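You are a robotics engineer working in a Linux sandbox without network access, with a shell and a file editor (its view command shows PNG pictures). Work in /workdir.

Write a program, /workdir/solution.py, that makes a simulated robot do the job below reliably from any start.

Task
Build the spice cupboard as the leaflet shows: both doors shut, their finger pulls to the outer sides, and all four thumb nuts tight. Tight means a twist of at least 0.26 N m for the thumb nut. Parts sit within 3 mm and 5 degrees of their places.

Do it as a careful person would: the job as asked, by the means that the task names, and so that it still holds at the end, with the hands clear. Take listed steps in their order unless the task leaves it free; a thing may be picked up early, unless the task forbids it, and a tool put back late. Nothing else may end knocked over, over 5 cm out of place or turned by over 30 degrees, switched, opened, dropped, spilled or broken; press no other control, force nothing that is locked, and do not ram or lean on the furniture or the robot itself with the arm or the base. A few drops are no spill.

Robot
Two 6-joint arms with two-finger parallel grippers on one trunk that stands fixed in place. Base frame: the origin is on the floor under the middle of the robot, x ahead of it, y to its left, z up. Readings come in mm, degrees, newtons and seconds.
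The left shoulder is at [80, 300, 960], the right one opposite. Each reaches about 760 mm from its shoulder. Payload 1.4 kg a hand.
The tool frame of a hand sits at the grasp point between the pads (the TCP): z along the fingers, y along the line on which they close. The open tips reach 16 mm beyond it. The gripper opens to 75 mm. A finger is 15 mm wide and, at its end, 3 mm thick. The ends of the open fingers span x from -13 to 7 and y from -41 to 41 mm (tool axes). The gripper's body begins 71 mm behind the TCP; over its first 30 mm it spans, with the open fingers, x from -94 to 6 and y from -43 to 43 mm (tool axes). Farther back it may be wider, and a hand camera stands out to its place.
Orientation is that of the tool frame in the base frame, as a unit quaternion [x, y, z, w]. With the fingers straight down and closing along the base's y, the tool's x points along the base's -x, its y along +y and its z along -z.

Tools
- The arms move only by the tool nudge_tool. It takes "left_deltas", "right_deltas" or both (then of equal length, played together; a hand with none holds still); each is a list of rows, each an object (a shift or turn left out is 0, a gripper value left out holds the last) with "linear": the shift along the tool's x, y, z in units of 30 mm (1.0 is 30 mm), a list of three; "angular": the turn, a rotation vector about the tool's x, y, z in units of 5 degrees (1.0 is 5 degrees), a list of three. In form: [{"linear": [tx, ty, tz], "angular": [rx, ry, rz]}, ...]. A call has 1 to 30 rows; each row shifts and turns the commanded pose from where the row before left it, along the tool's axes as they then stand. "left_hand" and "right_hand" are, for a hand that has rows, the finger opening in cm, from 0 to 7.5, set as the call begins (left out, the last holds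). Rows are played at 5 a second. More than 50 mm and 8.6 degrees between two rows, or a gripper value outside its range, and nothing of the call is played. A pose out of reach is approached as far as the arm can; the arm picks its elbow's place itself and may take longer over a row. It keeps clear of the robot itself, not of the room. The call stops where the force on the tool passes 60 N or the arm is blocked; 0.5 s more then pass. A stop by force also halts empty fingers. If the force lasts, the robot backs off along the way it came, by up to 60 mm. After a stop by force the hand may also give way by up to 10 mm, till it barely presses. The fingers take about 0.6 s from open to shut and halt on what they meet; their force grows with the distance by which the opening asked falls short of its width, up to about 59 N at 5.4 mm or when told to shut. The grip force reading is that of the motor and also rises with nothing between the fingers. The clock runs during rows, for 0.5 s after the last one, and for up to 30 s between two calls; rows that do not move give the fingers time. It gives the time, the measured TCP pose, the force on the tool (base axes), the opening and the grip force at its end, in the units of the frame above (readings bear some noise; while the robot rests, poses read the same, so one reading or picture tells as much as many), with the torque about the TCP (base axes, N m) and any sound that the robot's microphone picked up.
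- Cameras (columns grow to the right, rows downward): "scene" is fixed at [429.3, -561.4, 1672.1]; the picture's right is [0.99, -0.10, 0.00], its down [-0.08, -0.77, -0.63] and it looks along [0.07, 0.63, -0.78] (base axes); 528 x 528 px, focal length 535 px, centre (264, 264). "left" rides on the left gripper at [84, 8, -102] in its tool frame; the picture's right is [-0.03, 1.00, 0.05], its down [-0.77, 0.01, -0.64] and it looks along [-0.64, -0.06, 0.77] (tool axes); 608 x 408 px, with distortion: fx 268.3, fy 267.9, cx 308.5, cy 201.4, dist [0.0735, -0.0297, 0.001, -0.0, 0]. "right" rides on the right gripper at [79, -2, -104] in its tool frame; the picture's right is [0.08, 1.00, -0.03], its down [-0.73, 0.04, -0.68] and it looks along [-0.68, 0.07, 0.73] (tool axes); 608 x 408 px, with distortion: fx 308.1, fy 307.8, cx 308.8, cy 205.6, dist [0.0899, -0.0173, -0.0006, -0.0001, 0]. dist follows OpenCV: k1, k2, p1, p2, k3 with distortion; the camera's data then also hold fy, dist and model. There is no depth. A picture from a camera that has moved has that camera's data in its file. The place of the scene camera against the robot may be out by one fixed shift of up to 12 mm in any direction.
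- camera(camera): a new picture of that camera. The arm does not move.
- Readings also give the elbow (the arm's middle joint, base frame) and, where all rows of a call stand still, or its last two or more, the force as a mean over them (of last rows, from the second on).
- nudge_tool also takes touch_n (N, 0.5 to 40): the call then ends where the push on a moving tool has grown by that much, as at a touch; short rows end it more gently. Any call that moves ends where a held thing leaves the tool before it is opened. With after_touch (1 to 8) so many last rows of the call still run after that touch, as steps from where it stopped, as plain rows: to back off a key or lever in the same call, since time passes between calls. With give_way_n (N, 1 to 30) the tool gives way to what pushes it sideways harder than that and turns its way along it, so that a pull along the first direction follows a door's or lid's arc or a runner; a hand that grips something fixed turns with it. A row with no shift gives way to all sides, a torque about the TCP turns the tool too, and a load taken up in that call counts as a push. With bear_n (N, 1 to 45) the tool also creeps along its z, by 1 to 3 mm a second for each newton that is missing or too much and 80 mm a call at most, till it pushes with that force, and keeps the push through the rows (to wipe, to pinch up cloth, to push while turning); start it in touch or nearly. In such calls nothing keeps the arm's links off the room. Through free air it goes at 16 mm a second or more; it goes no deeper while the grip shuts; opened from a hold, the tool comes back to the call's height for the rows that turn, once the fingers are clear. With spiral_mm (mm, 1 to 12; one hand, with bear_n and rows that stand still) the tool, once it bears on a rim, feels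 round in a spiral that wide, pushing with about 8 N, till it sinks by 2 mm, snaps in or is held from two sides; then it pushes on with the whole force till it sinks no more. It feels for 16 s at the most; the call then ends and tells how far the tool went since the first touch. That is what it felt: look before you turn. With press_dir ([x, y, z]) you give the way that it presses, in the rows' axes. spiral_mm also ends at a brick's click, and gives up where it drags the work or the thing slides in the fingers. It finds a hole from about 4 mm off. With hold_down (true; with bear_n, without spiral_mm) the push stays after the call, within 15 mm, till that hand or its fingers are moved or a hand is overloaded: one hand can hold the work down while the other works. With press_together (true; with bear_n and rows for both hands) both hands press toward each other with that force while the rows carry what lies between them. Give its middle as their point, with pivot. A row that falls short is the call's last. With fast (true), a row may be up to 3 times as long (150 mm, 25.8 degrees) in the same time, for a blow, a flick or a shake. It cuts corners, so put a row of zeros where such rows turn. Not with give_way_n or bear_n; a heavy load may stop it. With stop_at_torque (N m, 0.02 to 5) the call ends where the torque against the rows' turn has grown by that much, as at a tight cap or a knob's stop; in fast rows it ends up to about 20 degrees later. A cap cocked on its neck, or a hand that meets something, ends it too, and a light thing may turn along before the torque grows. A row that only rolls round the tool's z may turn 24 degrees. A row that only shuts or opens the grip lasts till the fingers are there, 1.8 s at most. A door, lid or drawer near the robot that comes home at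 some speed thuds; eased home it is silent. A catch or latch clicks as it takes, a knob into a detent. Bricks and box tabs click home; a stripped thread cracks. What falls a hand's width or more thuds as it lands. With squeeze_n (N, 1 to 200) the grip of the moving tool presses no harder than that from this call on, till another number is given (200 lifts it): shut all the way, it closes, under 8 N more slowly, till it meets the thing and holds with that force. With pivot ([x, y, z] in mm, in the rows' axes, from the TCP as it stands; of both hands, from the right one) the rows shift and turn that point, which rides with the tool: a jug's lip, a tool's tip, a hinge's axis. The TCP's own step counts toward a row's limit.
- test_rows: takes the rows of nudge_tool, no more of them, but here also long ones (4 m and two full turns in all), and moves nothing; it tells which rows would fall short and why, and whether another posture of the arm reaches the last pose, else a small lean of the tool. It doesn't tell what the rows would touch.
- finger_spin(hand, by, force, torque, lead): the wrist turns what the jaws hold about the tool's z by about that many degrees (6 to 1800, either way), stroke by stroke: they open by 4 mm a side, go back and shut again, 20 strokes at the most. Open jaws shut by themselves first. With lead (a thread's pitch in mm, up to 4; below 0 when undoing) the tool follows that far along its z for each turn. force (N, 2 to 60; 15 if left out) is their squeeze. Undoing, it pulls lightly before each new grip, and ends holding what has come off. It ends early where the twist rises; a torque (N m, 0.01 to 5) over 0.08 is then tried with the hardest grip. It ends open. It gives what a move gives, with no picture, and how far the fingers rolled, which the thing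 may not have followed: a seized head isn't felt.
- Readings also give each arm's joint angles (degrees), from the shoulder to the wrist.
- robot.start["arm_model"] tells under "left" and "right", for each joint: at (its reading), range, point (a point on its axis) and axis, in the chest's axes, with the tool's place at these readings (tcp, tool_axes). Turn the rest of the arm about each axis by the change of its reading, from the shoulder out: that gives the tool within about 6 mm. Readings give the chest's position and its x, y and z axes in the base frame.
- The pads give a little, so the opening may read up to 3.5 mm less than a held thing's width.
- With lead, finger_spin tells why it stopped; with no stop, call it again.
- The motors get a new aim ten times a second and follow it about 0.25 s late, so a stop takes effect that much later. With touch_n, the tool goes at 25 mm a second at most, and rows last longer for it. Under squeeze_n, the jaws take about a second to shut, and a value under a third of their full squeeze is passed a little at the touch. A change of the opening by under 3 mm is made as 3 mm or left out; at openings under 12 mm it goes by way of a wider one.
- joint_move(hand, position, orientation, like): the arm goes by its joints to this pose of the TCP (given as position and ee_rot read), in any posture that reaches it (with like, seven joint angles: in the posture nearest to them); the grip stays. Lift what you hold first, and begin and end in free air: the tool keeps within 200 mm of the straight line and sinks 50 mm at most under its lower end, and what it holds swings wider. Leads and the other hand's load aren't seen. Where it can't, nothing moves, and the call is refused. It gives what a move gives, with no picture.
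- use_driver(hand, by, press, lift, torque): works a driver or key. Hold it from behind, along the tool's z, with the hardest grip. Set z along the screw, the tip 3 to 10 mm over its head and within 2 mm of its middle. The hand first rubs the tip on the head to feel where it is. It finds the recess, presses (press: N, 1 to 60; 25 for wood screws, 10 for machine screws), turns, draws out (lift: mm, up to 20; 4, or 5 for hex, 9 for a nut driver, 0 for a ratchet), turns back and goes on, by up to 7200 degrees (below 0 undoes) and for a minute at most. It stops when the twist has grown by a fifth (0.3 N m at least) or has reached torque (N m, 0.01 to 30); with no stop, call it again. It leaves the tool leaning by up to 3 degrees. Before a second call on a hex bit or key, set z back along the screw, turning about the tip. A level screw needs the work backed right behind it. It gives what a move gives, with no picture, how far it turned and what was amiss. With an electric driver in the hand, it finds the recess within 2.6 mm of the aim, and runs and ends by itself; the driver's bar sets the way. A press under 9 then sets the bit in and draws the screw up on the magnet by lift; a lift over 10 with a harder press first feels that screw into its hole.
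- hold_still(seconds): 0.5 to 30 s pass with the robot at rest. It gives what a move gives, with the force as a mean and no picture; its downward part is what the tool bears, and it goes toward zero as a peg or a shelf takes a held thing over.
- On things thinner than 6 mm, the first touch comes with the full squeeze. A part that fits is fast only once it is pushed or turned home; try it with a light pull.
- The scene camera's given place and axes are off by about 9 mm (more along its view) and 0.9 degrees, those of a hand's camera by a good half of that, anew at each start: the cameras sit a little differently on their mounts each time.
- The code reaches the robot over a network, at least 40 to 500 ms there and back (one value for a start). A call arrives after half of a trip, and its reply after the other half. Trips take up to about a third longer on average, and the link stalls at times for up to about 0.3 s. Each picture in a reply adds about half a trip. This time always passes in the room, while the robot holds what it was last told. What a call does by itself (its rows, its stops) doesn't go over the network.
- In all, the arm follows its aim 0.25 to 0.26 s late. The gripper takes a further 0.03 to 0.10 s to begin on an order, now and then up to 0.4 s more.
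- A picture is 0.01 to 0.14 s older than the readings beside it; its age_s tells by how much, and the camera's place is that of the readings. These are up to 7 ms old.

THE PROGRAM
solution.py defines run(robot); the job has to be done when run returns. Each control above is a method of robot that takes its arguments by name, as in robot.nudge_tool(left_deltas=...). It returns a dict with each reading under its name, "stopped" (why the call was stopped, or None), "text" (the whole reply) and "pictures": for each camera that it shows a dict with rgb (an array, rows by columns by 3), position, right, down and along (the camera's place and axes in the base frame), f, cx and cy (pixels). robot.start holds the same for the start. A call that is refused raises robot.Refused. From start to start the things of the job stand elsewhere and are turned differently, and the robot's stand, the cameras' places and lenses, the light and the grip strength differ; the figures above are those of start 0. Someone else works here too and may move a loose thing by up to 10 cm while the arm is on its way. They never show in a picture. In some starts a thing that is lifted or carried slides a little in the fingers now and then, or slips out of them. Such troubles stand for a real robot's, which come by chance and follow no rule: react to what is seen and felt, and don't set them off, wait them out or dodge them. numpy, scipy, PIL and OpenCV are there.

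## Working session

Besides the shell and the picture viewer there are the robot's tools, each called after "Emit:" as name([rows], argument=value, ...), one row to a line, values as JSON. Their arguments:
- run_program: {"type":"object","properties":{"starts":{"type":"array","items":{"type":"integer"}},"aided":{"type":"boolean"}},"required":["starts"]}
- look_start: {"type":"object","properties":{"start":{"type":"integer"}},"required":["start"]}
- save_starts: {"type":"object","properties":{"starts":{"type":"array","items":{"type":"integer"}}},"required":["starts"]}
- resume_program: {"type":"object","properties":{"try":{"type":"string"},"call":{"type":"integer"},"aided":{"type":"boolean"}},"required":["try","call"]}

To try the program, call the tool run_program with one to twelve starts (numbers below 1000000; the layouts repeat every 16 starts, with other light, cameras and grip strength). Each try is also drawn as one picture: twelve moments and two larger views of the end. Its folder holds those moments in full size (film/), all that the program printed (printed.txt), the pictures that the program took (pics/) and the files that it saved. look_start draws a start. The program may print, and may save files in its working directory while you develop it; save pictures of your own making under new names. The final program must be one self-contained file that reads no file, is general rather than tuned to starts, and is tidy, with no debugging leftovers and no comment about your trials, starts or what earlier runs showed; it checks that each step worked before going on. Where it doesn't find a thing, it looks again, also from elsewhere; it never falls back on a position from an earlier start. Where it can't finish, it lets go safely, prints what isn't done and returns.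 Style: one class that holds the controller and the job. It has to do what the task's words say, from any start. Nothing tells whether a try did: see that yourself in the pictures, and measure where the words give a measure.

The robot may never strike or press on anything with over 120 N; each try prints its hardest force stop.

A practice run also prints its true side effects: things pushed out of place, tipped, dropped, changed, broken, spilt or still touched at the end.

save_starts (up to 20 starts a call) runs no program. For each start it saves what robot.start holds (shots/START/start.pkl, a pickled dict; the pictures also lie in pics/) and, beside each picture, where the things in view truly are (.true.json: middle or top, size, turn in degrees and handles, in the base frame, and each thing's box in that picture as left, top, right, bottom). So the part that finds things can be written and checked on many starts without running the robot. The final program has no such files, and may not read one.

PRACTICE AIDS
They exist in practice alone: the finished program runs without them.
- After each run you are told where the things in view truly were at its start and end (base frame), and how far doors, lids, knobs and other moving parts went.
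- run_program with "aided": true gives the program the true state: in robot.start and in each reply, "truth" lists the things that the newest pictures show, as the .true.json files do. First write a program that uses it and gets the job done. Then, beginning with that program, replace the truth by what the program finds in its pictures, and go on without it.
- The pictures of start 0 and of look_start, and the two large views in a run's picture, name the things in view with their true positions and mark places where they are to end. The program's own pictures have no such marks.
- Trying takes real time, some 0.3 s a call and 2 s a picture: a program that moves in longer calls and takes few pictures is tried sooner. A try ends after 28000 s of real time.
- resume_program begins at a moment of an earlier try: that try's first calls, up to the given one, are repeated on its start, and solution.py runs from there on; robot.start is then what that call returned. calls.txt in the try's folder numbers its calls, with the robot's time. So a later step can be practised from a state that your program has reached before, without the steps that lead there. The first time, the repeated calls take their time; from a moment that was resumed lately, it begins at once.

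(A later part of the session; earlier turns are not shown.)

View /workdir/v/a.png

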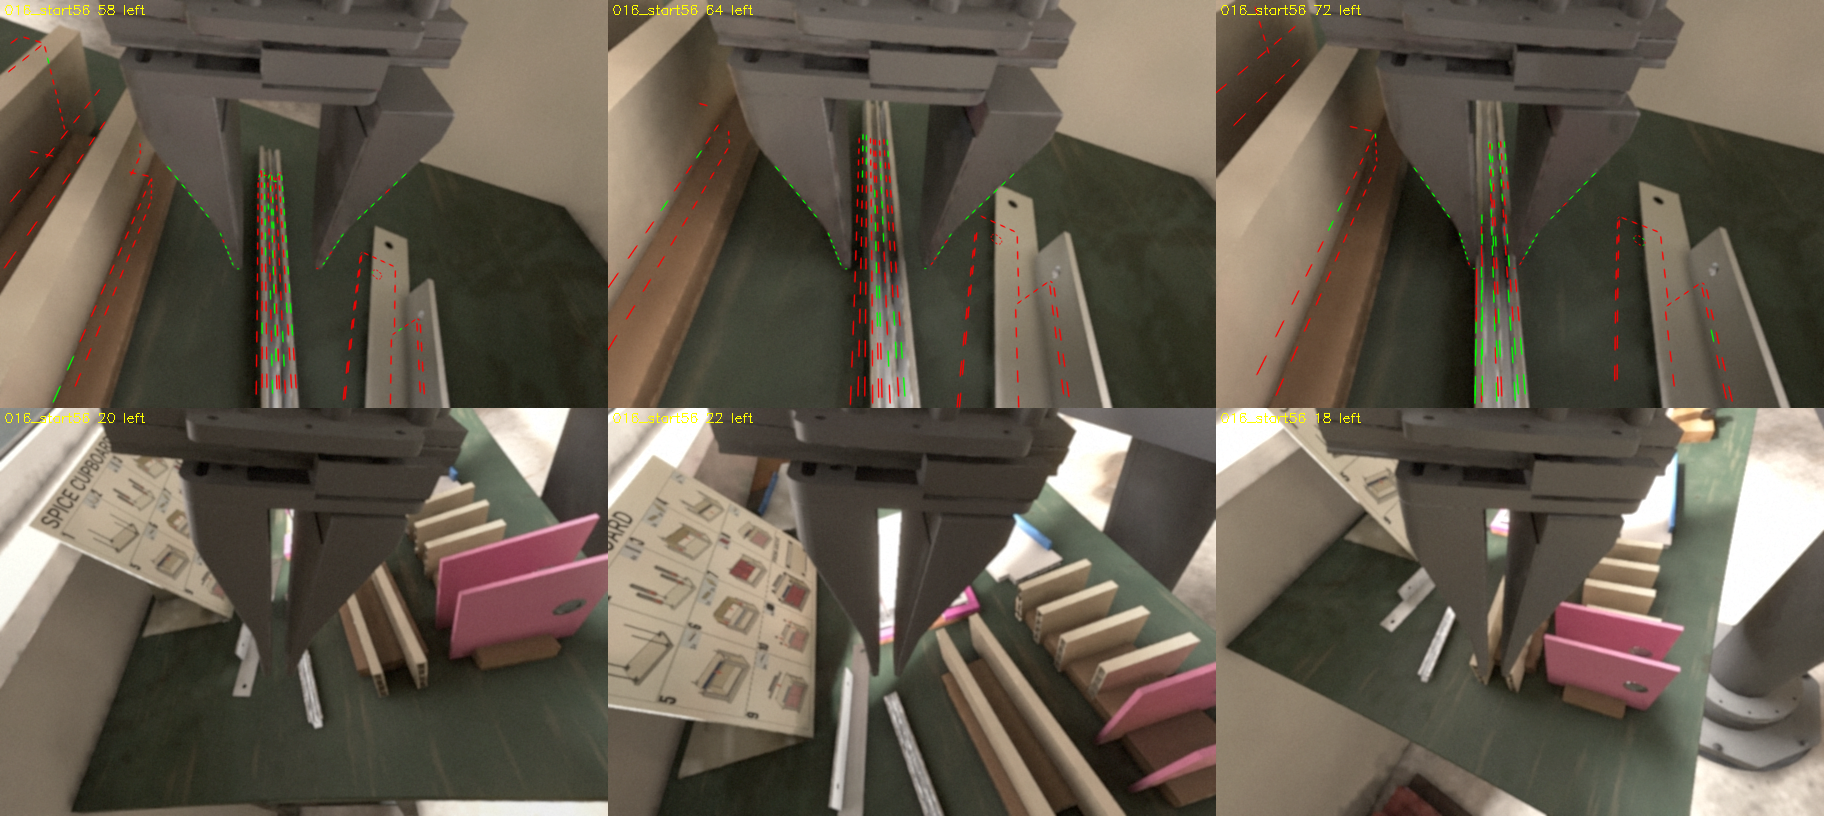

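```bash
cd /workdir && ls && wc -l src/* dev/*.py && cat src/00_head* src/05_shapes*
```

```text
dev
lg.sh
pics
runs
shots
solution.py
src
start0
sv.py
t1.py
t10.py
t11.py
t12.py
t13.py
t14.py
t15.py
t16.py
t17.py
t18.py
t19.py
t2.py
t20.py
t21.py
t22.py
t23.py
t24.py
t25.py
t26.py
t27.py
t28.py
t29.py
t3.py
t4.py
t5.py
t6.py
t7.py
t8.py
t9.py
v
   138 src/00_head.py
   214 src/05_shapes.py
    55 src/07_holds.py
   173 src/10_state.py
   241 src/20_vision.py
   302 src/25_find.py
   186 src/30_motion.py
    78 src/40_plan.py
    89 src/50_job.py
  1476 dev/built.py
    13 dev/crop.py
    15 dev/ed.py
    16 dev/fake.py
    66 dev/hooks.py
    79 dev/kin.py
    12 dev/mont.py
    31 dev/off.py
     9 dev/sol_job.py
  3193 total
"""Builds the spice cupboard with two soft arms.

All parts are tracked by matching the edges of their models to the pictures. One Kalman filter
holds their poses together with the errors of both arms and of all cameras. A planner picks hand,
grasp and, where needed, a place to set a part down in between. Lengths are in mm, angles in rad.
"""
import itertools
from types import SimpleNamespace as Record

import cv2
import numpy as np
from scipy.sparse.csgraph import dijkstra
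from scipy.spatial import ConvexHull
from scipy.spatial.transform import Rotation

DEG = np.pi / 180
UP = np.array([0.0, 0.0, 1.0])
SIDE = {"left": 1.0, "right": -1.0}
OTHER = {"left": "right", "right": "left"}


# ---------------------------------------------------------------- rigid motions

def turn(axis, angle):
    angle = np.asarray(angle, float)
    T = np.tile(np.eye(4), angle.shape + (1, 1))
    i, j = (axis + 1) % 3, (axis + 2) % 3
    T[..., i, i] = T[..., j, j] = np.cos(angle)
    T[..., j, i] = np.sin(angle)
    T[..., i, j] = -T[..., j, i]
    return T


def shift(x, y, z):
    x, y, z = np.broadcast_arrays(x, y, z)
    T = np.tile(np.eye(4), x.shape + (1, 1))
    T[..., 0, 3], T[..., 1, 3], T[..., 2, 3] = x, y, z
    return T


def inverse(T):
    out = np.array(T)
    out[..., :3, :3] = np.swapaxes(T[..., :3, :3], -1, -2)
    out[..., :3, 3:] = -out[..., :3, :3] @ T[..., :3, 3:]
    return out


def carry(T, points):
    """The points (n, 3) moved by one or many poses."""
    return np.asarray(points) @ np.swapaxes(T[..., :3, :3], -1, -2) + T[..., None, :3, 3]


def motion(six):
    """A pose from a shift and a rotation vector."""
    T = shift(*six[:3])
    T[:3, :3] = cv2.Rodrigues(np.array(six[3:], float))[0]
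    return T


def six_of(T):
    return np.r_[T[:3, 3], Rotation.from_matrix(T[:3, :3]).as_rotvec()]


def twists(T):
    """Columns: the world twists of small shifts along and turns about a frame's axes."""
    R = T[:3, :3]
    x, y, z = T[:3, 3]
    out = np.zeros((6, 6))
    out[:3, :3] = out[3:, 3:] = R
    out[:3, 3:] = np.array([[0, -z, y], [z, 0, -x], [-y, x, 0]]) @ R
    return out


def unit(v):
    return v / (np.linalg.norm(v, axis=-1, keepdims=True) + 1e-12)


def heading(T):
    return np.arctan2(T[1, 0] - T[0, 1], T[0, 0] + T[1, 1])


# ---------------------------------------------------------------- the arm

UPPER_ARM, FOREARM, ELBOW_BEND, WRIST, HAND, CRANK = 264.0, 252.24, 13.76 * DEG, 74.0, 166.3, 44.0
JOINT_LOW = np.array([-100, -65, 29, -84, -76, -114]) * DEG
JOINT_HIGH = np.array([100, 110, 160, 85, 76, 114]) * DEG
JOINT_SPARE = np.array([5, 5, 9, 4, 8, 5]) * DEG
SHAKE = np.outer(np.linspace(1, 0, 12) * (-1) ** np.arange(12), [0.35, 0.5, -0.5, 0.4, 0.4, 0.4]) * DEG
LEVERS = np.array([500, 450, 350, 260, 200, 130])
FINGERS_DOWN = np.diag([-1.0, 1.0, -1.0, 1.0])
JOINT_AXES = (2, 1, 1, 1, 0, 2)


def shoulder(hand):
    return np.array([60.0, 300.0 * SIDE[hand], 960.0])


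def links(hand, q):
    """The frames of the six joints and of the tool."""
    offsets = (shoulder(hand), (20, 0, 0), (0, 0, UPPER_ARM), (0, 0, FOREARM), (0, 0, -WRIST), (0, 0, 0))
    zeros = (0, 0, -ELBOW_BEND, ELBOW_BEND - np.pi, 0, 0)
    frames = [np.eye(4)]
    for j in range(6):
        frames.append(frames[-1] @ shift(*offsets[j]) @ turn(JOINT_AXES[j], q[..., j] + zeros[j]))
    return np.array(frames[1:] + [frames[-1] @ shift(-CRANK, 0, -HAND) @ FINGERS_DOWN])


def forward(hand, q):
    return links(hand, np.asarray(q))[-1]


def backward(hand, T):
    """Joint angles for tool poses. Beyond reach the elbow comes out below its range."""
    z, x = T[..., :3, 2], T[..., :3, 0]
    w = T[..., :3, 3] - HAND * z - CRANK * x - shoulder(hand)
    swing = np.arctan2(w[..., 1], w[..., 0])
    c, s = np.cos(swing), np.sin(swing)
    aside = np.arcsin(np.clip(c * z[..., 1] - s * z[..., 0], -1, 1))
    pitch = np.arctan2(c * z[..., 0] + s * z[..., 1], -z[..., 2])
    out = np.hypot(w[..., 0], w[..., 1]) - 20 - WRIST * np.sin(pitch)
    up = w[..., 2] + WRIST * np.cos(pitch)
    cosine = (out ** 2 + up ** 2 - UPPER_ARM ** 2 - FOREARM ** 2) / (2 * UPPER_ARM * FOREARM)
    elbow = np.arccos(np.clip(cosine, -1, 1))
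    lift = np.arctan2(out, up) - np.arctan2(FOREARM * np.sin(elbow), UPPER_ARM + FOREARM * np.cos(elbow))
    wrist = (turn(2, swing) @ turn(1, -pitch) @ turn(0, aside))[..., :3, :3]
    roll = np.arctan2(-(wrist[..., 1] * x).sum(-1), -(wrist[..., 0] * x).sum(-1))
    elbow = elbow + ELBOW_BEND
    return np.stack([swing, lift, elbow, np.pi - pitch - lift - elbow, aside, roll], -1)


def joint_room(q):
    return np.minimum(q - JOINT_LOW, JOINT_HIGH - q).min(-1)


def joint_twists(frames):
    return np.stack([twists(T)[:, 3 + a] for T, a in zip(frames, JOINT_AXES)], 1)


# ---------------------------------------------------------------- shapes

PLANES = 8


def box(x, y, z):
    """A box from three ranges; a single number stands for a range about zero."""
    return np.array([sorted(r) if np.ndim(r) else (-r, r) for r in (x, y, z)], float).T


def box_planes(b):
    """A convex solid is a set of planes (normal, offset); inside, all of them give less than 0."""
    planes = np.c_[np.r_[-np.eye(3), np.eye(3)], np.r_[b[0], -b[1]]]
    return np.resize(planes, (PLANES, 4))


def box_corners(b):
    return np.array(list(itertools.product(*b.T)))


def block(b, pose):
    return box_planes(b) @ inverse(pose), carry(pose, box_corners(b))


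def beads(b, radius, spacing):
    """Balls (middle, radius) that line a box from inside."""
    inset = np.minimum(radius, (b[1] - b[0]) / 2)
    low, high = b[0] + inset, b[1] - inset
    points = np.array(list(itertools.product(*map(np.linspace, low, high, 1 + np.ceil((high - low) / spacing).astype(int)))))
    points = points[((points == low) | (points == high)).any(1)]
    return np.c_[points, np.full(len(points), radius)]


def hull_planes(points):
    return np.resize(np.unique(ConvexHull(points).equations.round(5), axis=0), (PLANES, 4))


def depth_in(solids, points):
    """How deep each point lies in any of the solids; outside, about minus its distance."""
    heights = solids[..., :3].astype(np.float32) @ points.T.astype(np.float32) + solids[..., 3:].astype(np.float32)
    return -heights.max(1).min(0)


def line(a, b, radius=0.0, step=6.0):
    """An edge as rows of middle, direction, half length and, for a cylinder's side, its radius."""
    a, b = np.array(a, float), np.array(b, float)
    length = np.linalg.norm(b - a)
    n = int(np.clip(round(length / step), 1, 8 + length / 20))
    middles = a + np.outer((np.arange(n) + 0.5) / n, b - a)
    return np.c_[middles, np.tile(np.r_[unit(b - a), length / n / 2, radius], (n, 1))]


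def ring(centre, radius, axis=2):
    n = 8 if radius < 6 else 16
    T = shift(*centre) @ turn(axis, np.arange(n) * 2 * np.pi / n)
    out, along = T[:, :3, (axis + 1) % 3], T[:, :3, (axis + 2) % 3]
    return np.c_[T[:, :3, 3] + radius * out, along, np.full(n, radius * 2 / n), np.zeros(n)]


def box_edges(b):
    for axis in range(3):
        for i, j in itertools.product((0, 1), repeat=2):
            ends = b.copy()
            ends[:, (axis + 1) % 3], ends[:, (axis + 2) % 3] = b[i, (axis + 1) % 3], b[j, (axis + 2) % 3]
            yield axis, line(*ends)


def creases(boxes):
    """The edges of a union of boxes."""
    boxes = np.array(boxes)
    for b in boxes:
        for axis, edge in box_edges(b):
            around = np.roll([[0, 1, 1], [0, 1, -1], [0, -1, -1], [0, -1, 1]], axis, 1)
            probes = (edge[:, None, :3] + 0.05 * around)[:, :, None]
            filled = ((probes > boxes[:, 0]) & (probes < boxes[:, 1])).all(-1).any(-1)
            if (filled.sum(1) % 2).any():
                yield edge[filled.sum(1) % 2 == 1]


def model(edges, solids, bulk, scaled=1.0, **more):
    """Edges for matching, solids that hide things, and coarser boxes to keep clear of."""
    bounds = np.array([np.min(bulk, (0, 1)), np.max(bulk, (0, 1))])
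    return Record(edges=np.concatenate(edges), labels=np.repeat(np.arange(len(edges)), [len(e) for e in edges]),
                  solids=np.array(solids), bulk=np.array(bulk), bounds=bounds, middle=bounds.mean(0),
                  radius=np.linalg.norm(bounds[1] - bounds[0]) / 2, scaled=scaled, **more)


def shape(boxes=(), cylinders=(), rings=(), bulk=None, colour=None, scaled=1.0):
    edges = list(creases(boxes)) + [ring(*r) for r in rings]
    solids = [box_planes(b) for b in boxes]
    for x, y, low, high, r in cylinders:
        edges += [line((x, y, low), (x, y, high), side * r) for side in (1, -1)] + [ring((x, y, high), r)]
        for angle in np.arange(4 if r > 6 else 1) * np.pi / 4:
            slab = box(0.92 * r, (0.38 if r > 6 else 0.92) * r, (low, high))
            solids.append(box_planes(slab) @ inverse(shift(x, y, 0) @ turn(2, angle)))
    return model(edges, solids, bulk or boxes, scaled, colour=colour)


def both(make):
    return [make(1), make(-1)]


def corners(make):
    return [make(a, b) for a in (1, -1) for b in (1, -1)]


# Each part is drawn as it sits in the cupboard (x to the back, y to the left), with its origin
# underneath. All sizes are scaled by one factor, which is measured.
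ROD_X, ROD_Y, ROD_TOP = 50.0, 120.0, 161.5
BASE_TOP, SEAT, POST, PLANK, BOARD, NUT, DOOR = 26.0, 3.5, 137.6, 62.0, 10.0, 12.0, 130.35
RACK_FLOOR, RACK_TOP = 6.0, 22.0
SHAPES = {
    "base": shape(
        [box(68, 138, (-16, -SEAT)), box(68, 107.5, (-SEAT, 0))]
        + both(lambda b: box(68, (132.5 * b, 138 * b), (-SEAT, 0)))
        + both(lambda b: box(37.5, (107.5 * b, 132.5 * b), (-SEAT, 0)))
        + corners(lambda a, b: box((62.5 * a, 68 * a), (107.5 * b, 132.5 * b), (-SEAT, 0))),
        corners(lambda a, b: (ROD_X * a, ROD_Y * b, -SEAT, ROD_TOP, 2.6)),
        bulk=[box(68, 138, (-BASE_TOP, 0)), box(86, 156, (-BASE_TOP, -6))]
        + corners(lambda a, b: box(3, 3, (0, ROD_TOP)) + (ROD_X * a, ROD_Y * b, 0))),
    "post": shape([box(7, 7, (0, POST))] + corners(lambda a, b: box((5.7 * a, 12 * a), (5.7 * b, 12 * b), (0, POST))),
                  rings=[((0, 0, POST), 3.5), ((0, 0, 0), 3.5)], bulk=[box(12, 12, (0, POST))]),
    "long plank": shape([box(5, 112.5, (0, PLANK))]),
    "short plank": shape([box(5, 42.5, (0, PLANK))]),
    "track": shape([box(8.3, 107.5, (0, 2)), box(0.6, 107.5, (2, 10))]
                   + both(lambda a: box((6 * a, 8.3 * a), 107.5, (2, 12)))
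                   + both(lambda b: box(5, (107.5 * b, 112.5 * b), (0, 2))), bulk=[box(8.3, 107.5, (0, 12))]),
    "shelf": shape([box(37.5, 125, (0, BOARD)), box((37.5, 55), 107.5, (0, BOARD)),
                    box((-37.5, -32.5), 100, (BOARD, 26))], colour=("blue", (-35, 90, 23))),
    "door": shape([box(2, 58.75, (0, DOOR))], rings=both(lambda a: ((2 * a, 38, 65), 11, 0)),
                  colour=("pink", (0, 50, DOOR - 5))),
    "top": shape([box(68, 138, (0, BOARD)), box((-67, -62), 80, (BOARD, 26))],
                 rings=corners(lambda a, b: ((ROD_X * a, ROD_Y * b, BOARD), 3.5)), colour=("blue", (-64.5, 70, 23))),
    "rail": shape([box(13.5, 134, (0, 2)), box((11.5, 13.5), 80, (2, 28))],
                  rings=both(lambda b: ((-0.5, ROD_Y * b, 2), 3.5))),
    "nut": shape(cylinders=[(0, 0, 0, NUT, 12.5)], rings=[((0, 0, NUT), 3), ((0, 0, 0), 12.5)],
                 bulk=[box(12, 12, (0, NUT))], colour=("dark", (6, 7, NUT))),
    "leaflet": shape([box((0, 1), 188, (0, 274))], bulk=[box((-4, 30), 198, (0, 284))], scaled=0.0),
    "plank rack": shape([box(35, 125, (0, RACK_TOP))]),
    "long rack": shape([box(42, 80, (0, RACK_TOP))]),
    "post rack": shape([box(60, 117.5, (0, RACK_TOP))]),
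}
# What the slots of each rack are cut for, and how it stands there.
SLOTS = {
    "plank rack": [("short plank", shift(0, y, RACK_FLOOR) @ turn(2, np.pi / 2)) for y in (-105, -63, -21, 21)]
    + [("door", shift(0, y, RACK_FLOOR) @ turn(2, np.pi / 2) @ turn(1, 2.8 * DEG)) for y in (63, 105)],
    "long rack": [("long plank", shift(x, 0, RACK_FLOOR)) for x in (-22, 22)],
    "post rack": [("post", shift(32.3, y, RACK_FLOOR)) for y in (-87, -29, 29, 87)],
}
# How many turns about the upright leave a thing the same.
SYMMETRY = {"post": 4, "long plank": 2, "short plank": 2, "track": 2, "long rack": 2, "nut": 24}


def filled_rack(kind):
    """One model of a rack with all that stands in it."""
    edges, solids = [SHAPES[kind].edges], [SHAPES[kind].solids]
    for part, T in SLOTS[kind]:
        form = SHAPES[part]
        moved = np.c_[carry(T, form.edges[:, :3]), form.edges[:, 3:6] @ T[:3, :3].T, form.edges[:, 6:]]
        edges += [moved[form.labels == label] for label in np.unique(form.labels)]
        solids.append(form.solids @ inverse(T))
    return model(edges, np.concatenate(solids), SHAPES[kind].bulk, colour=None)


SHAPES.update({"full " + kind: filled_rack(kind) for kind in SLOTS})

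# The gripper in the tool frame. A finger is drawn with its pad at y = 0 and its back toward +y.
FINGER = np.array([(7, 0, 16), (-8, 0, 16), (7, 3, 16), (-8, 3, 16),
                   (7, 0, -62), (-80, 0, -62), (7, 28, -62), (-80, 28, -62)], float)
FINGER_PLANES = hull_planes(FINGER)
FINGER_EDGES = np.array([[(6, 3.15, 13), (6, 7.4, -11)], [(6, 10.15, -18), (6, 20.2, -42)], [(6, 0.6, 15), (6, 2, 15)]])
for side_name, side in SIDE.items():
    SHAPES[side_name + " finger"] = model([line(*ends, step=4.0) for ends in FINGER_EDGES * (1, side, 1)],
                                          [], [box(6, 3, 16)], scaled=0.0)


def finger_beads():
    """Points on a finger, each with the distance that it is to keep from things."""
    rows = []
    for z in (16, 11, 5, -2, -10, -18, -26, -34, -42, -50, -60):
        back = np.interp(-z, (-16, -8, 28, 42, 50, 60), (-8, -13, -44, -62, -85, -94))
        thick = np.interp(-z, (-16, 11, 18, 50, 60), (2.8, 7.4, 10.2, 23.5, 27))
        for x in np.linspace(6.5, back, 2 + int(-back / (9 if z > -30 else 13))):
            rows += [(x, 0, z, 1.2), (x, thick, z, 1.2 + (16 - z) / 25)]
        if thick > 12:
            rows += [(x, thick / 2, z, 3) for x in (6.5, back)]
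    return np.array(rows)


FINGER_BEADS = finger_beads()
PALM = box((-95, 8), 44, (-98, -57))
CAMERA_BOX = box(21, 21, (-32, 2))
HAND_BOXES = [PALM, box((-76, -12), 32, (-200, -98)), box((-12, 80), 12, (-134, -114))]
ARM_BOXES = [(1, box(38, 38, (-40, 300))), (2, box((-75, 30), 38, (-30, 280))), (3, box((-30, 85), 35, (-105, 30)))]
CAMERA_BEADS = beads(CAMERA_BOX, 5, 14) + (0, 0, 0, 4)
HAND_BEADS = np.concatenate([beads(b, r, s) for b, r, s in zip(HAND_BOXES, (6, 16, 10), (16, 30, 16))]) + (0, 0, 0, 4)
ARM_BEADS = [(j, beads(b, 20, 45) + (0, 0, 0, 6)) for j, b in ARM_BOXES[1:]]
TRUNK = ([box((-200, 170), 435, (840, 897)), box((-200, 100), 150, (0, 860)), box(55, 55, (860, 1400))]
         + both(lambda b: box((10, 115), (250 * b, 350 * b), (890, 1000))))
BENCH_GUESS = 730.0
SAG = np.array([0, 0.45, 0.25, 0.4, 0.5, 0]) * DEG
PLAY = np.array([0.11, 0, 0, 0.04, 0.04, 0.05]) * DEG
WOBBLE = np.array([0.06, 0.05, 0.05, 0.1, 0.1, 0.1]) * DEG
DIRECTIONS = 12
CELL = 2.5
FOUND = 0.58
AJAR = 6.0
WHOLE_BENCH = (-300, 340), 620
REGIONS = {"nut": ((-280, 50), (-520, -120))}
RESTING = {"flat": (0, (2, 4, 0.7, 0.3, 0.3, 1.5)), "top": (18, (5, 5, 6, 3, 3, 3)), "nut": (RACK_TOP, (1.5, 1.5, 0.7, 0.3, 0.3, 0))}
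SURVEY_SPOTS = {"left": [(0, 0), (0, 0), (0, 60), (-150, 60), (-130, 330), (-50, 450), (110, 430), (110, 270)],
                "right": [(0, 0), (0, 0), (0, -60), (-150, -30), (-110, -300), (60, -370), (60, -250)]}
RACK_PLAY = {"post": (0.7, 0.7, 0.4, 0.5, 0.5, 2), "door": (0.7, 2, 0.4, 0.2, 2, 1),
             "short plank": (0.7, 2, 0.4, 0.2, 0.7, 0.7), "long plank": (0.7, 2, 0.4, 0.2, 0.7, 0.7)}
```

```bash
cd /workdir && cat src/07_holds* src/10_state*
```

```text
# ---------------------------------------------------------------- how parts are held and where they go

def spread(limit, step):
    return np.arange(-limit, limit + 1, step)


def hold(edge, depth, width, offsets=(0,), tilts=spread(50, 10), past=0.0):
    """Pinches over an edge that runs along y: at several offsets along it and tilts in its plane."""
    pinch = np.array([[0, 1, 0, 0], [1, 0, 0, 0], [0, 0, -1, 8.5 - past], [0, 0, 0, 1.0]])
    return [Record(edge=edge @ turn(2, side) @ shift(0, offset, 0), width=width, depth=depth,
                   corner=7.5 * (np.cos(tilt) + abs(np.sin(tilt))), tool=turn(0, tilt) @ pinch,
                   cost=(offset / 60) ** 2 + tilt ** 2)
            for side in (0, np.pi) for offset in offsets for tilt in np.multiply(tilts, DEG)]


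HOLDS = {
    "post": [g for depth in (26, 50) for g in hold(shift(0, 0, POST), depth, 24, tilts=np.r_[-90:-20:10, 30:60:10], past=8.5)],
    "long plank": hold(shift(0, 0, PLANK), 24, 10, spread(90, 30)),
    "short plank": hold(shift(0, 0, PLANK), 16, 10, spread(24, 12)),
    "track": hold(shift(0, 0, 12), 9.5, 16.6, spread(80, 20)),
    "shelf": hold(shift(-35, 0, 26), 13, 5, spread(80, 20)),
    "door": hold(shift(0, 0, DOOR), 22, 4, spread(36, 18)),
    "top": hold(shift(-64.5, 0, 26), 13, 5, spread(66, 22)),
    "rail": hold(shift(12.5, 0, 28), 20, 2, spread(66, 22)),
    "nut": hold(shift(0, 0, NUT), 9.5, 25),
}
PICK_LEANS = {"track": 24, "rail": 36, "top": 30, "shelf": 18}
POST_TOP = POST - SEAT
# The height at which a part begins to engage, how far it may lean then, how far it may slide home
# by itself, and the points that have to be in place.
FITS = {
    "post": Record(entry=ROD_TOP, lean=0, slide=0, points=[(0, 0, 0), (0, 0, 25)]),
    "long plank": Record(entry=POST_TOP, lean=24, slide=POST_TOP - 4, points=both(lambda b: (0, 112 * b, 0))),
    "short plank": Record(entry=POST_TOP, lean=24, slide=POST_TOP - 4, points=both(lambda b: (0, 42 * b, 0))),
    "track": Record(entry=POST_TOP, lean=42, slide=0, points=both(lambda b: (0, 112 * b, 0))),
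    "shelf": Record(entry=POST_TOP, lean=30, slide=0, points=both(lambda b: (0, 120 * b, 0))),
    "door": Record(entry=12, lean=6, slide=0, points=both(lambda b: (0, 58 * b, 0))),
    "top": Record(entry=ROD_TOP, lean=6, slide=20, points=corners(lambda a, b: (ROD_X * a, ROD_Y * b, 0))),
    "rail": Record(entry=ROD_TOP, lean=24, slide=10, points=both(lambda b: (0, ROD_Y * b, 0))),
    "nut": Record(entry=ROD_TOP, lean=0, slide=0, points=[(0, 0, 0)]),
}


def walls(z):
    return [("long plank", shift(ROD_X, 0, z))] + both(lambda b: ("short plank", shift(0, -ROD_Y * b, z) @ turn(2, np.pi / 2)))


STEPS = (corners(lambda a, b: ("post", shift(ROD_X * a, ROD_Y * b, -SEAT)))
         + walls(0) + [("track", shift(-ROD_X, 0, 0)), ("shelf", shift(0, 0, PLANK))] + walls(PLANK + BOARD)
         + both(lambda b: ("door", shift(3.3 * b - ROD_X, 54 * b, 2) @ turn(2, np.pi * (b < 0))))
         + [("top", shift(0, 0, POST_TOP)), ("rail", shift(ROD_X + 0.5, 0, POST_TOP + BOARD))]
         + corners(lambda a, b: ("nut", shift(ROD_X * a, ROD_Y * b, POST_TOP + BOARD + 1 + a))))
SLIP = (1.5, 0.1, 2, 0.2, 2.5, 0.2)


class CupboardBuilder:
    """The controller and the job."""

    def __init__(self, robot):
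        self.robot = robot
        self.rng = np.random.default_rng(0)
        self.x, self.P = np.zeros(0), np.zeros((0, 0))
        self.size = self.unknowns([0.04])
        self.level = self.unknowns([0, 0, 10, 0.9 * DEG, 0.9 * DEG, 0])
        self.scene = self.unknowns([14, 14, 16] + [1.0 * DEG] * 3)
        self.glare = {camera: self.unknowns([0.15]) for camera in ("scene", *SIDE)}
        self.arms, self.lenses, self.base = {}, {}, None
        self.bodies, self.racks, self.views, self.unseen = [], [], [], []
        for hand in SIDE:
            self.arms[hand] = Record(
                stand=self.unknowns([6, 6, 4, 0.4 * DEG, 0.4 * DEG, 0]),
                offset=self.unknowns(np.array([0.6, 0.6, 0.6, 2.5, 2.5, 2.5]) * DEG),
                sag=self.unknowns(0.8 * SAG), play=self.unknowns(np.minimum(PLAY * 2, 0.06 * DEG)),
                wobble=self.unknowns(WOBBLE), mount=self.unknowns([3.5, 3.5, 7] + [0.4 * DEG] * 3),
                fingers=[self.new_body(side + " finger", np.eye(4), [0.15, 0.1, 0.15, 0, 0, 0], hand) for side in SIDE],
                q=None, drift=np.zeros(6), load=None, ahead=[])
        self.first_doubt = np.sqrt(np.diag(self.P))
        self.read(robot.start)
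        for hand, arm in self.arms.items():
            self.x[arm.sag], self.x[arm.play] = SAG, PLAY
            arm.command = forward(hand, arm.q)
            arm.camera = inverse(arm.command) @ self.given_pose(robot.start["pictures"][hand])

    # ------------------------------------------------------------ what is known

    def unknowns(self, spreads):
        """Adds unknowns to the filter and returns their indices."""
        first = len(self.x)
        self.x = np.r_[self.x, np.zeros(len(spreads))]
        self.P = np.pad(self.P, (0, len(spreads)))
        index = np.arange(first, len(self.x))
        self.loosen(index, spreads)
        return index

    def loosen(self, index, spreads, keep=1.0):
        """Keeps this share of some unknowns and adds fresh doubt to them."""
        keep = np.broadcast_to(keep, len(index))
        self.x[index] *= keep
        self.P[index] *= keep[:, None]
        self.P[:, index] *= keep
        self.P[index, index] += np.square(spreads)

    @property
    def scale(self):
        return 1 + self.x[self.size[0]]

    @property
    def bench(self):
        return BENCH_GUESS + self.x[self.level[2]]

    def size_of(self, body):
        return 1 + body.shape.scaled * self.x[self.size[0]]

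    def new_body(self, kind, pose, spreads, parent="bench"):
        body = Record(number=len(self.x), kind=kind, placed=False, shape=SHAPES[kind], index=self.unknowns(np.zeros(6)))
        self.attach(body, parent, pose, spreads)
        return body

    def attach(self, body, parent, pose, spreads):
        """Gives a body a new pose on the bench, the base or a hand; spreads in mm and degrees."""
        body.parent, body.pose = parent, pose
        self.loosen(body.index, np.r_[spreads[:3], np.multiply(spreads[3:], DEG)], keep=0.0)

    def doubt(self, body, spreads):
        """Adds doubt to a body's pose; to a held body's along the axes of the tool."""
        held = isinstance(body.parent, str) and body.parent in SIDE
        M = twists(inverse(body.pose) if held else np.eye(4)) * np.r_[spreads[:3], np.multiply(spreads[3:], DEG)]
        self.P[np.ix_(body.index, body.index)] += M @ M.T

    def read(self, reply, shaken=None):
        """Takes in a reply's readings."""
        self.reply = reply
        for hand, arm in self.arms.items():
            j, side = reply[hand + "_joint angles"], SIDE[hand]
            q = np.array([-side * j[0], j[1], j[3], j[4], side * (j[5] - 90), side * j[6]]) * DEG
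            frames, tool = links(hand, q), shift(*reply[hand + "_position"])
            tool[:3, :3] = Rotation.from_quat(reply[hand + "_ee_rot"]).as_matrix()
            weight = np.repeat([1 / 200, 0.7], 3)
            J = weight[:, None] * joint_twists(inverse(frames[-1]) @ frames)
            q += J.T @ np.linalg.solve(J @ J.T + np.eye(6), weight * six_of(inverse(frames[-1]) @ tool))
            if arm.q is not None and (hand == shaken or np.abs(q - arm.q).max() > 0.12 * DEG):
                moved = np.abs(q - arm.q) / DEG + 2 * (hand == shaken)
                arm.drift = np.clip(arm.drift + (q - arm.q) / (0.4 * DEG), -1, 1) * (hand != shaken)
                keep = np.exp(-moved / 10 - moved.max() / 40)
                self.loosen(arm.wobble, WOBBLE * np.sqrt(1 - keep ** 2), keep)
            self.set_posture(hand, q, reply[hand + "_opening"], arm.drift)

    def set_posture(self, hand, q, opening, drift):
        arm = self.arms[hand]
        arm.q, arm.opening, arm.drift = q, opening, drift
        for finger, side in zip(arm.fingers, SIDE.values()):
            finger.pose = shift(0, side * opening / 2, 0)

    def postures(self):
        return {hand: (arm.q, arm.opening, arm.drift) for hand, arm in self.arms.items()}

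    def error_terms(self, hand, q, play=True):
        """How far each joint truly is from its reading: factors, and the unknowns that they go with."""
        arm, frames = self.arms[hand], links(hand, q)
        weight = (frames[-1] @ [-CRANK, 0, -105, 1])[:3]
        lever = (np.cross(UP, weight - frames[:6, :3, 3]) * frames[range(6), :3, JOINT_AXES]).sum(1)
        factors = [np.ones(6), np.ones(6), lever / [1, 500, 400, 150, 100, 50], np.clip(lever / 5 - play * arm.drift, -1, 1)]
        return np.array(factors), np.array([arm.offset, arm.wobble, arm.sag, arm.play])

    def joint_error(self, hand, q, play=True):
        factors, index = self.error_terms(hand, q, play)
        return (factors * self.x[index]).sum(0)

    def joints(self, hand):
        """The true joint angles."""
        return self.arms[hand].q + self.joint_error(hand, self.arms[hand].q)

    def stand(self, hand):
        foot = shift(*shoulder(hand))
        return foot @ motion(self.x[self.arms[hand].stand]) @ inverse(foot)

    def frame(self, what):
        """The true pose of the bench, a hand or a body, and its twist for each unknown."""
        if not isinstance(what, str):
            T, J = self.frame(what.parent)
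            T = T @ what.pose @ motion(self.x[what.index])
            J[:, what.index] = twists(T)
            return T, J
        if what == "bench":
            T, J = shift(500, 0, BENCH_GUESS) @ motion(self.x[self.level]), np.zeros((6, len(self.x)))
            J[:, self.level] = twists(T)
            return T @ shift(-500, 0, 0), J
        return self.hand_frame(what, self.arms[what].q)

    def hand_frame(self, hand, q):
        factors, index = self.error_terms(hand, q)
        frames = self.stand(hand) @ links(hand, q + (factors * self.x[index]).sum(0))
        J = np.zeros((6, len(self.x)))
        J[:, index] = joint_twists(frames)[:, None] * factors
        J[:, self.arms[hand].stand] = twists(shift(*shoulder(hand)))
        return frames[-1], J

    def where(self, what):
        return self.frame(what)[0]

    def sized(self, T):
        """A pose between drawn parts at their true size."""
        T = np.array(T)
        T[..., :3, 3] *= self.scale
        return T

    def middle(self, body):
        return carry(self.where(body), [body.shape.middle * self.size_of(body)])[0]

    def solids(self, body):
        return body.shape.solids * (1, 1, 1, self.size_of(body)) @ inverse(self.where(body))

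    def lens_pose(self, hand):
        return self.arms[hand].camera @ motion(self.x[self.arms[hand].mount])

    def hand_blocks(self, hand, tool, opening):
        """The gripper as convex blocks, each a pair of planes and corners; first what its own camera sees."""
        fingers = [tool @ np.diag([1, side, 1, 1]) @ shift(0, opening / 2, 0) for side in (1, -1)]
        return ([(FINGER_PLANES @ inverse(T), carry(T, FINGER)) for T in fingers]
                + [block(b, tool) for b in [box((-95, 8), opening / 2 + 28, (-70, -55))] + HAND_BOXES]
                + [block(CAMERA_BOX, tool @ self.lens_pose(hand))])

    def arm_blocks(self, hand, q, opening):
        frames = self.stand(hand) @ links(hand, q)
        return self.hand_blocks(hand, frames[6], opening) + [block(b, frames[j]) for j, b in ARM_BOXES]
```

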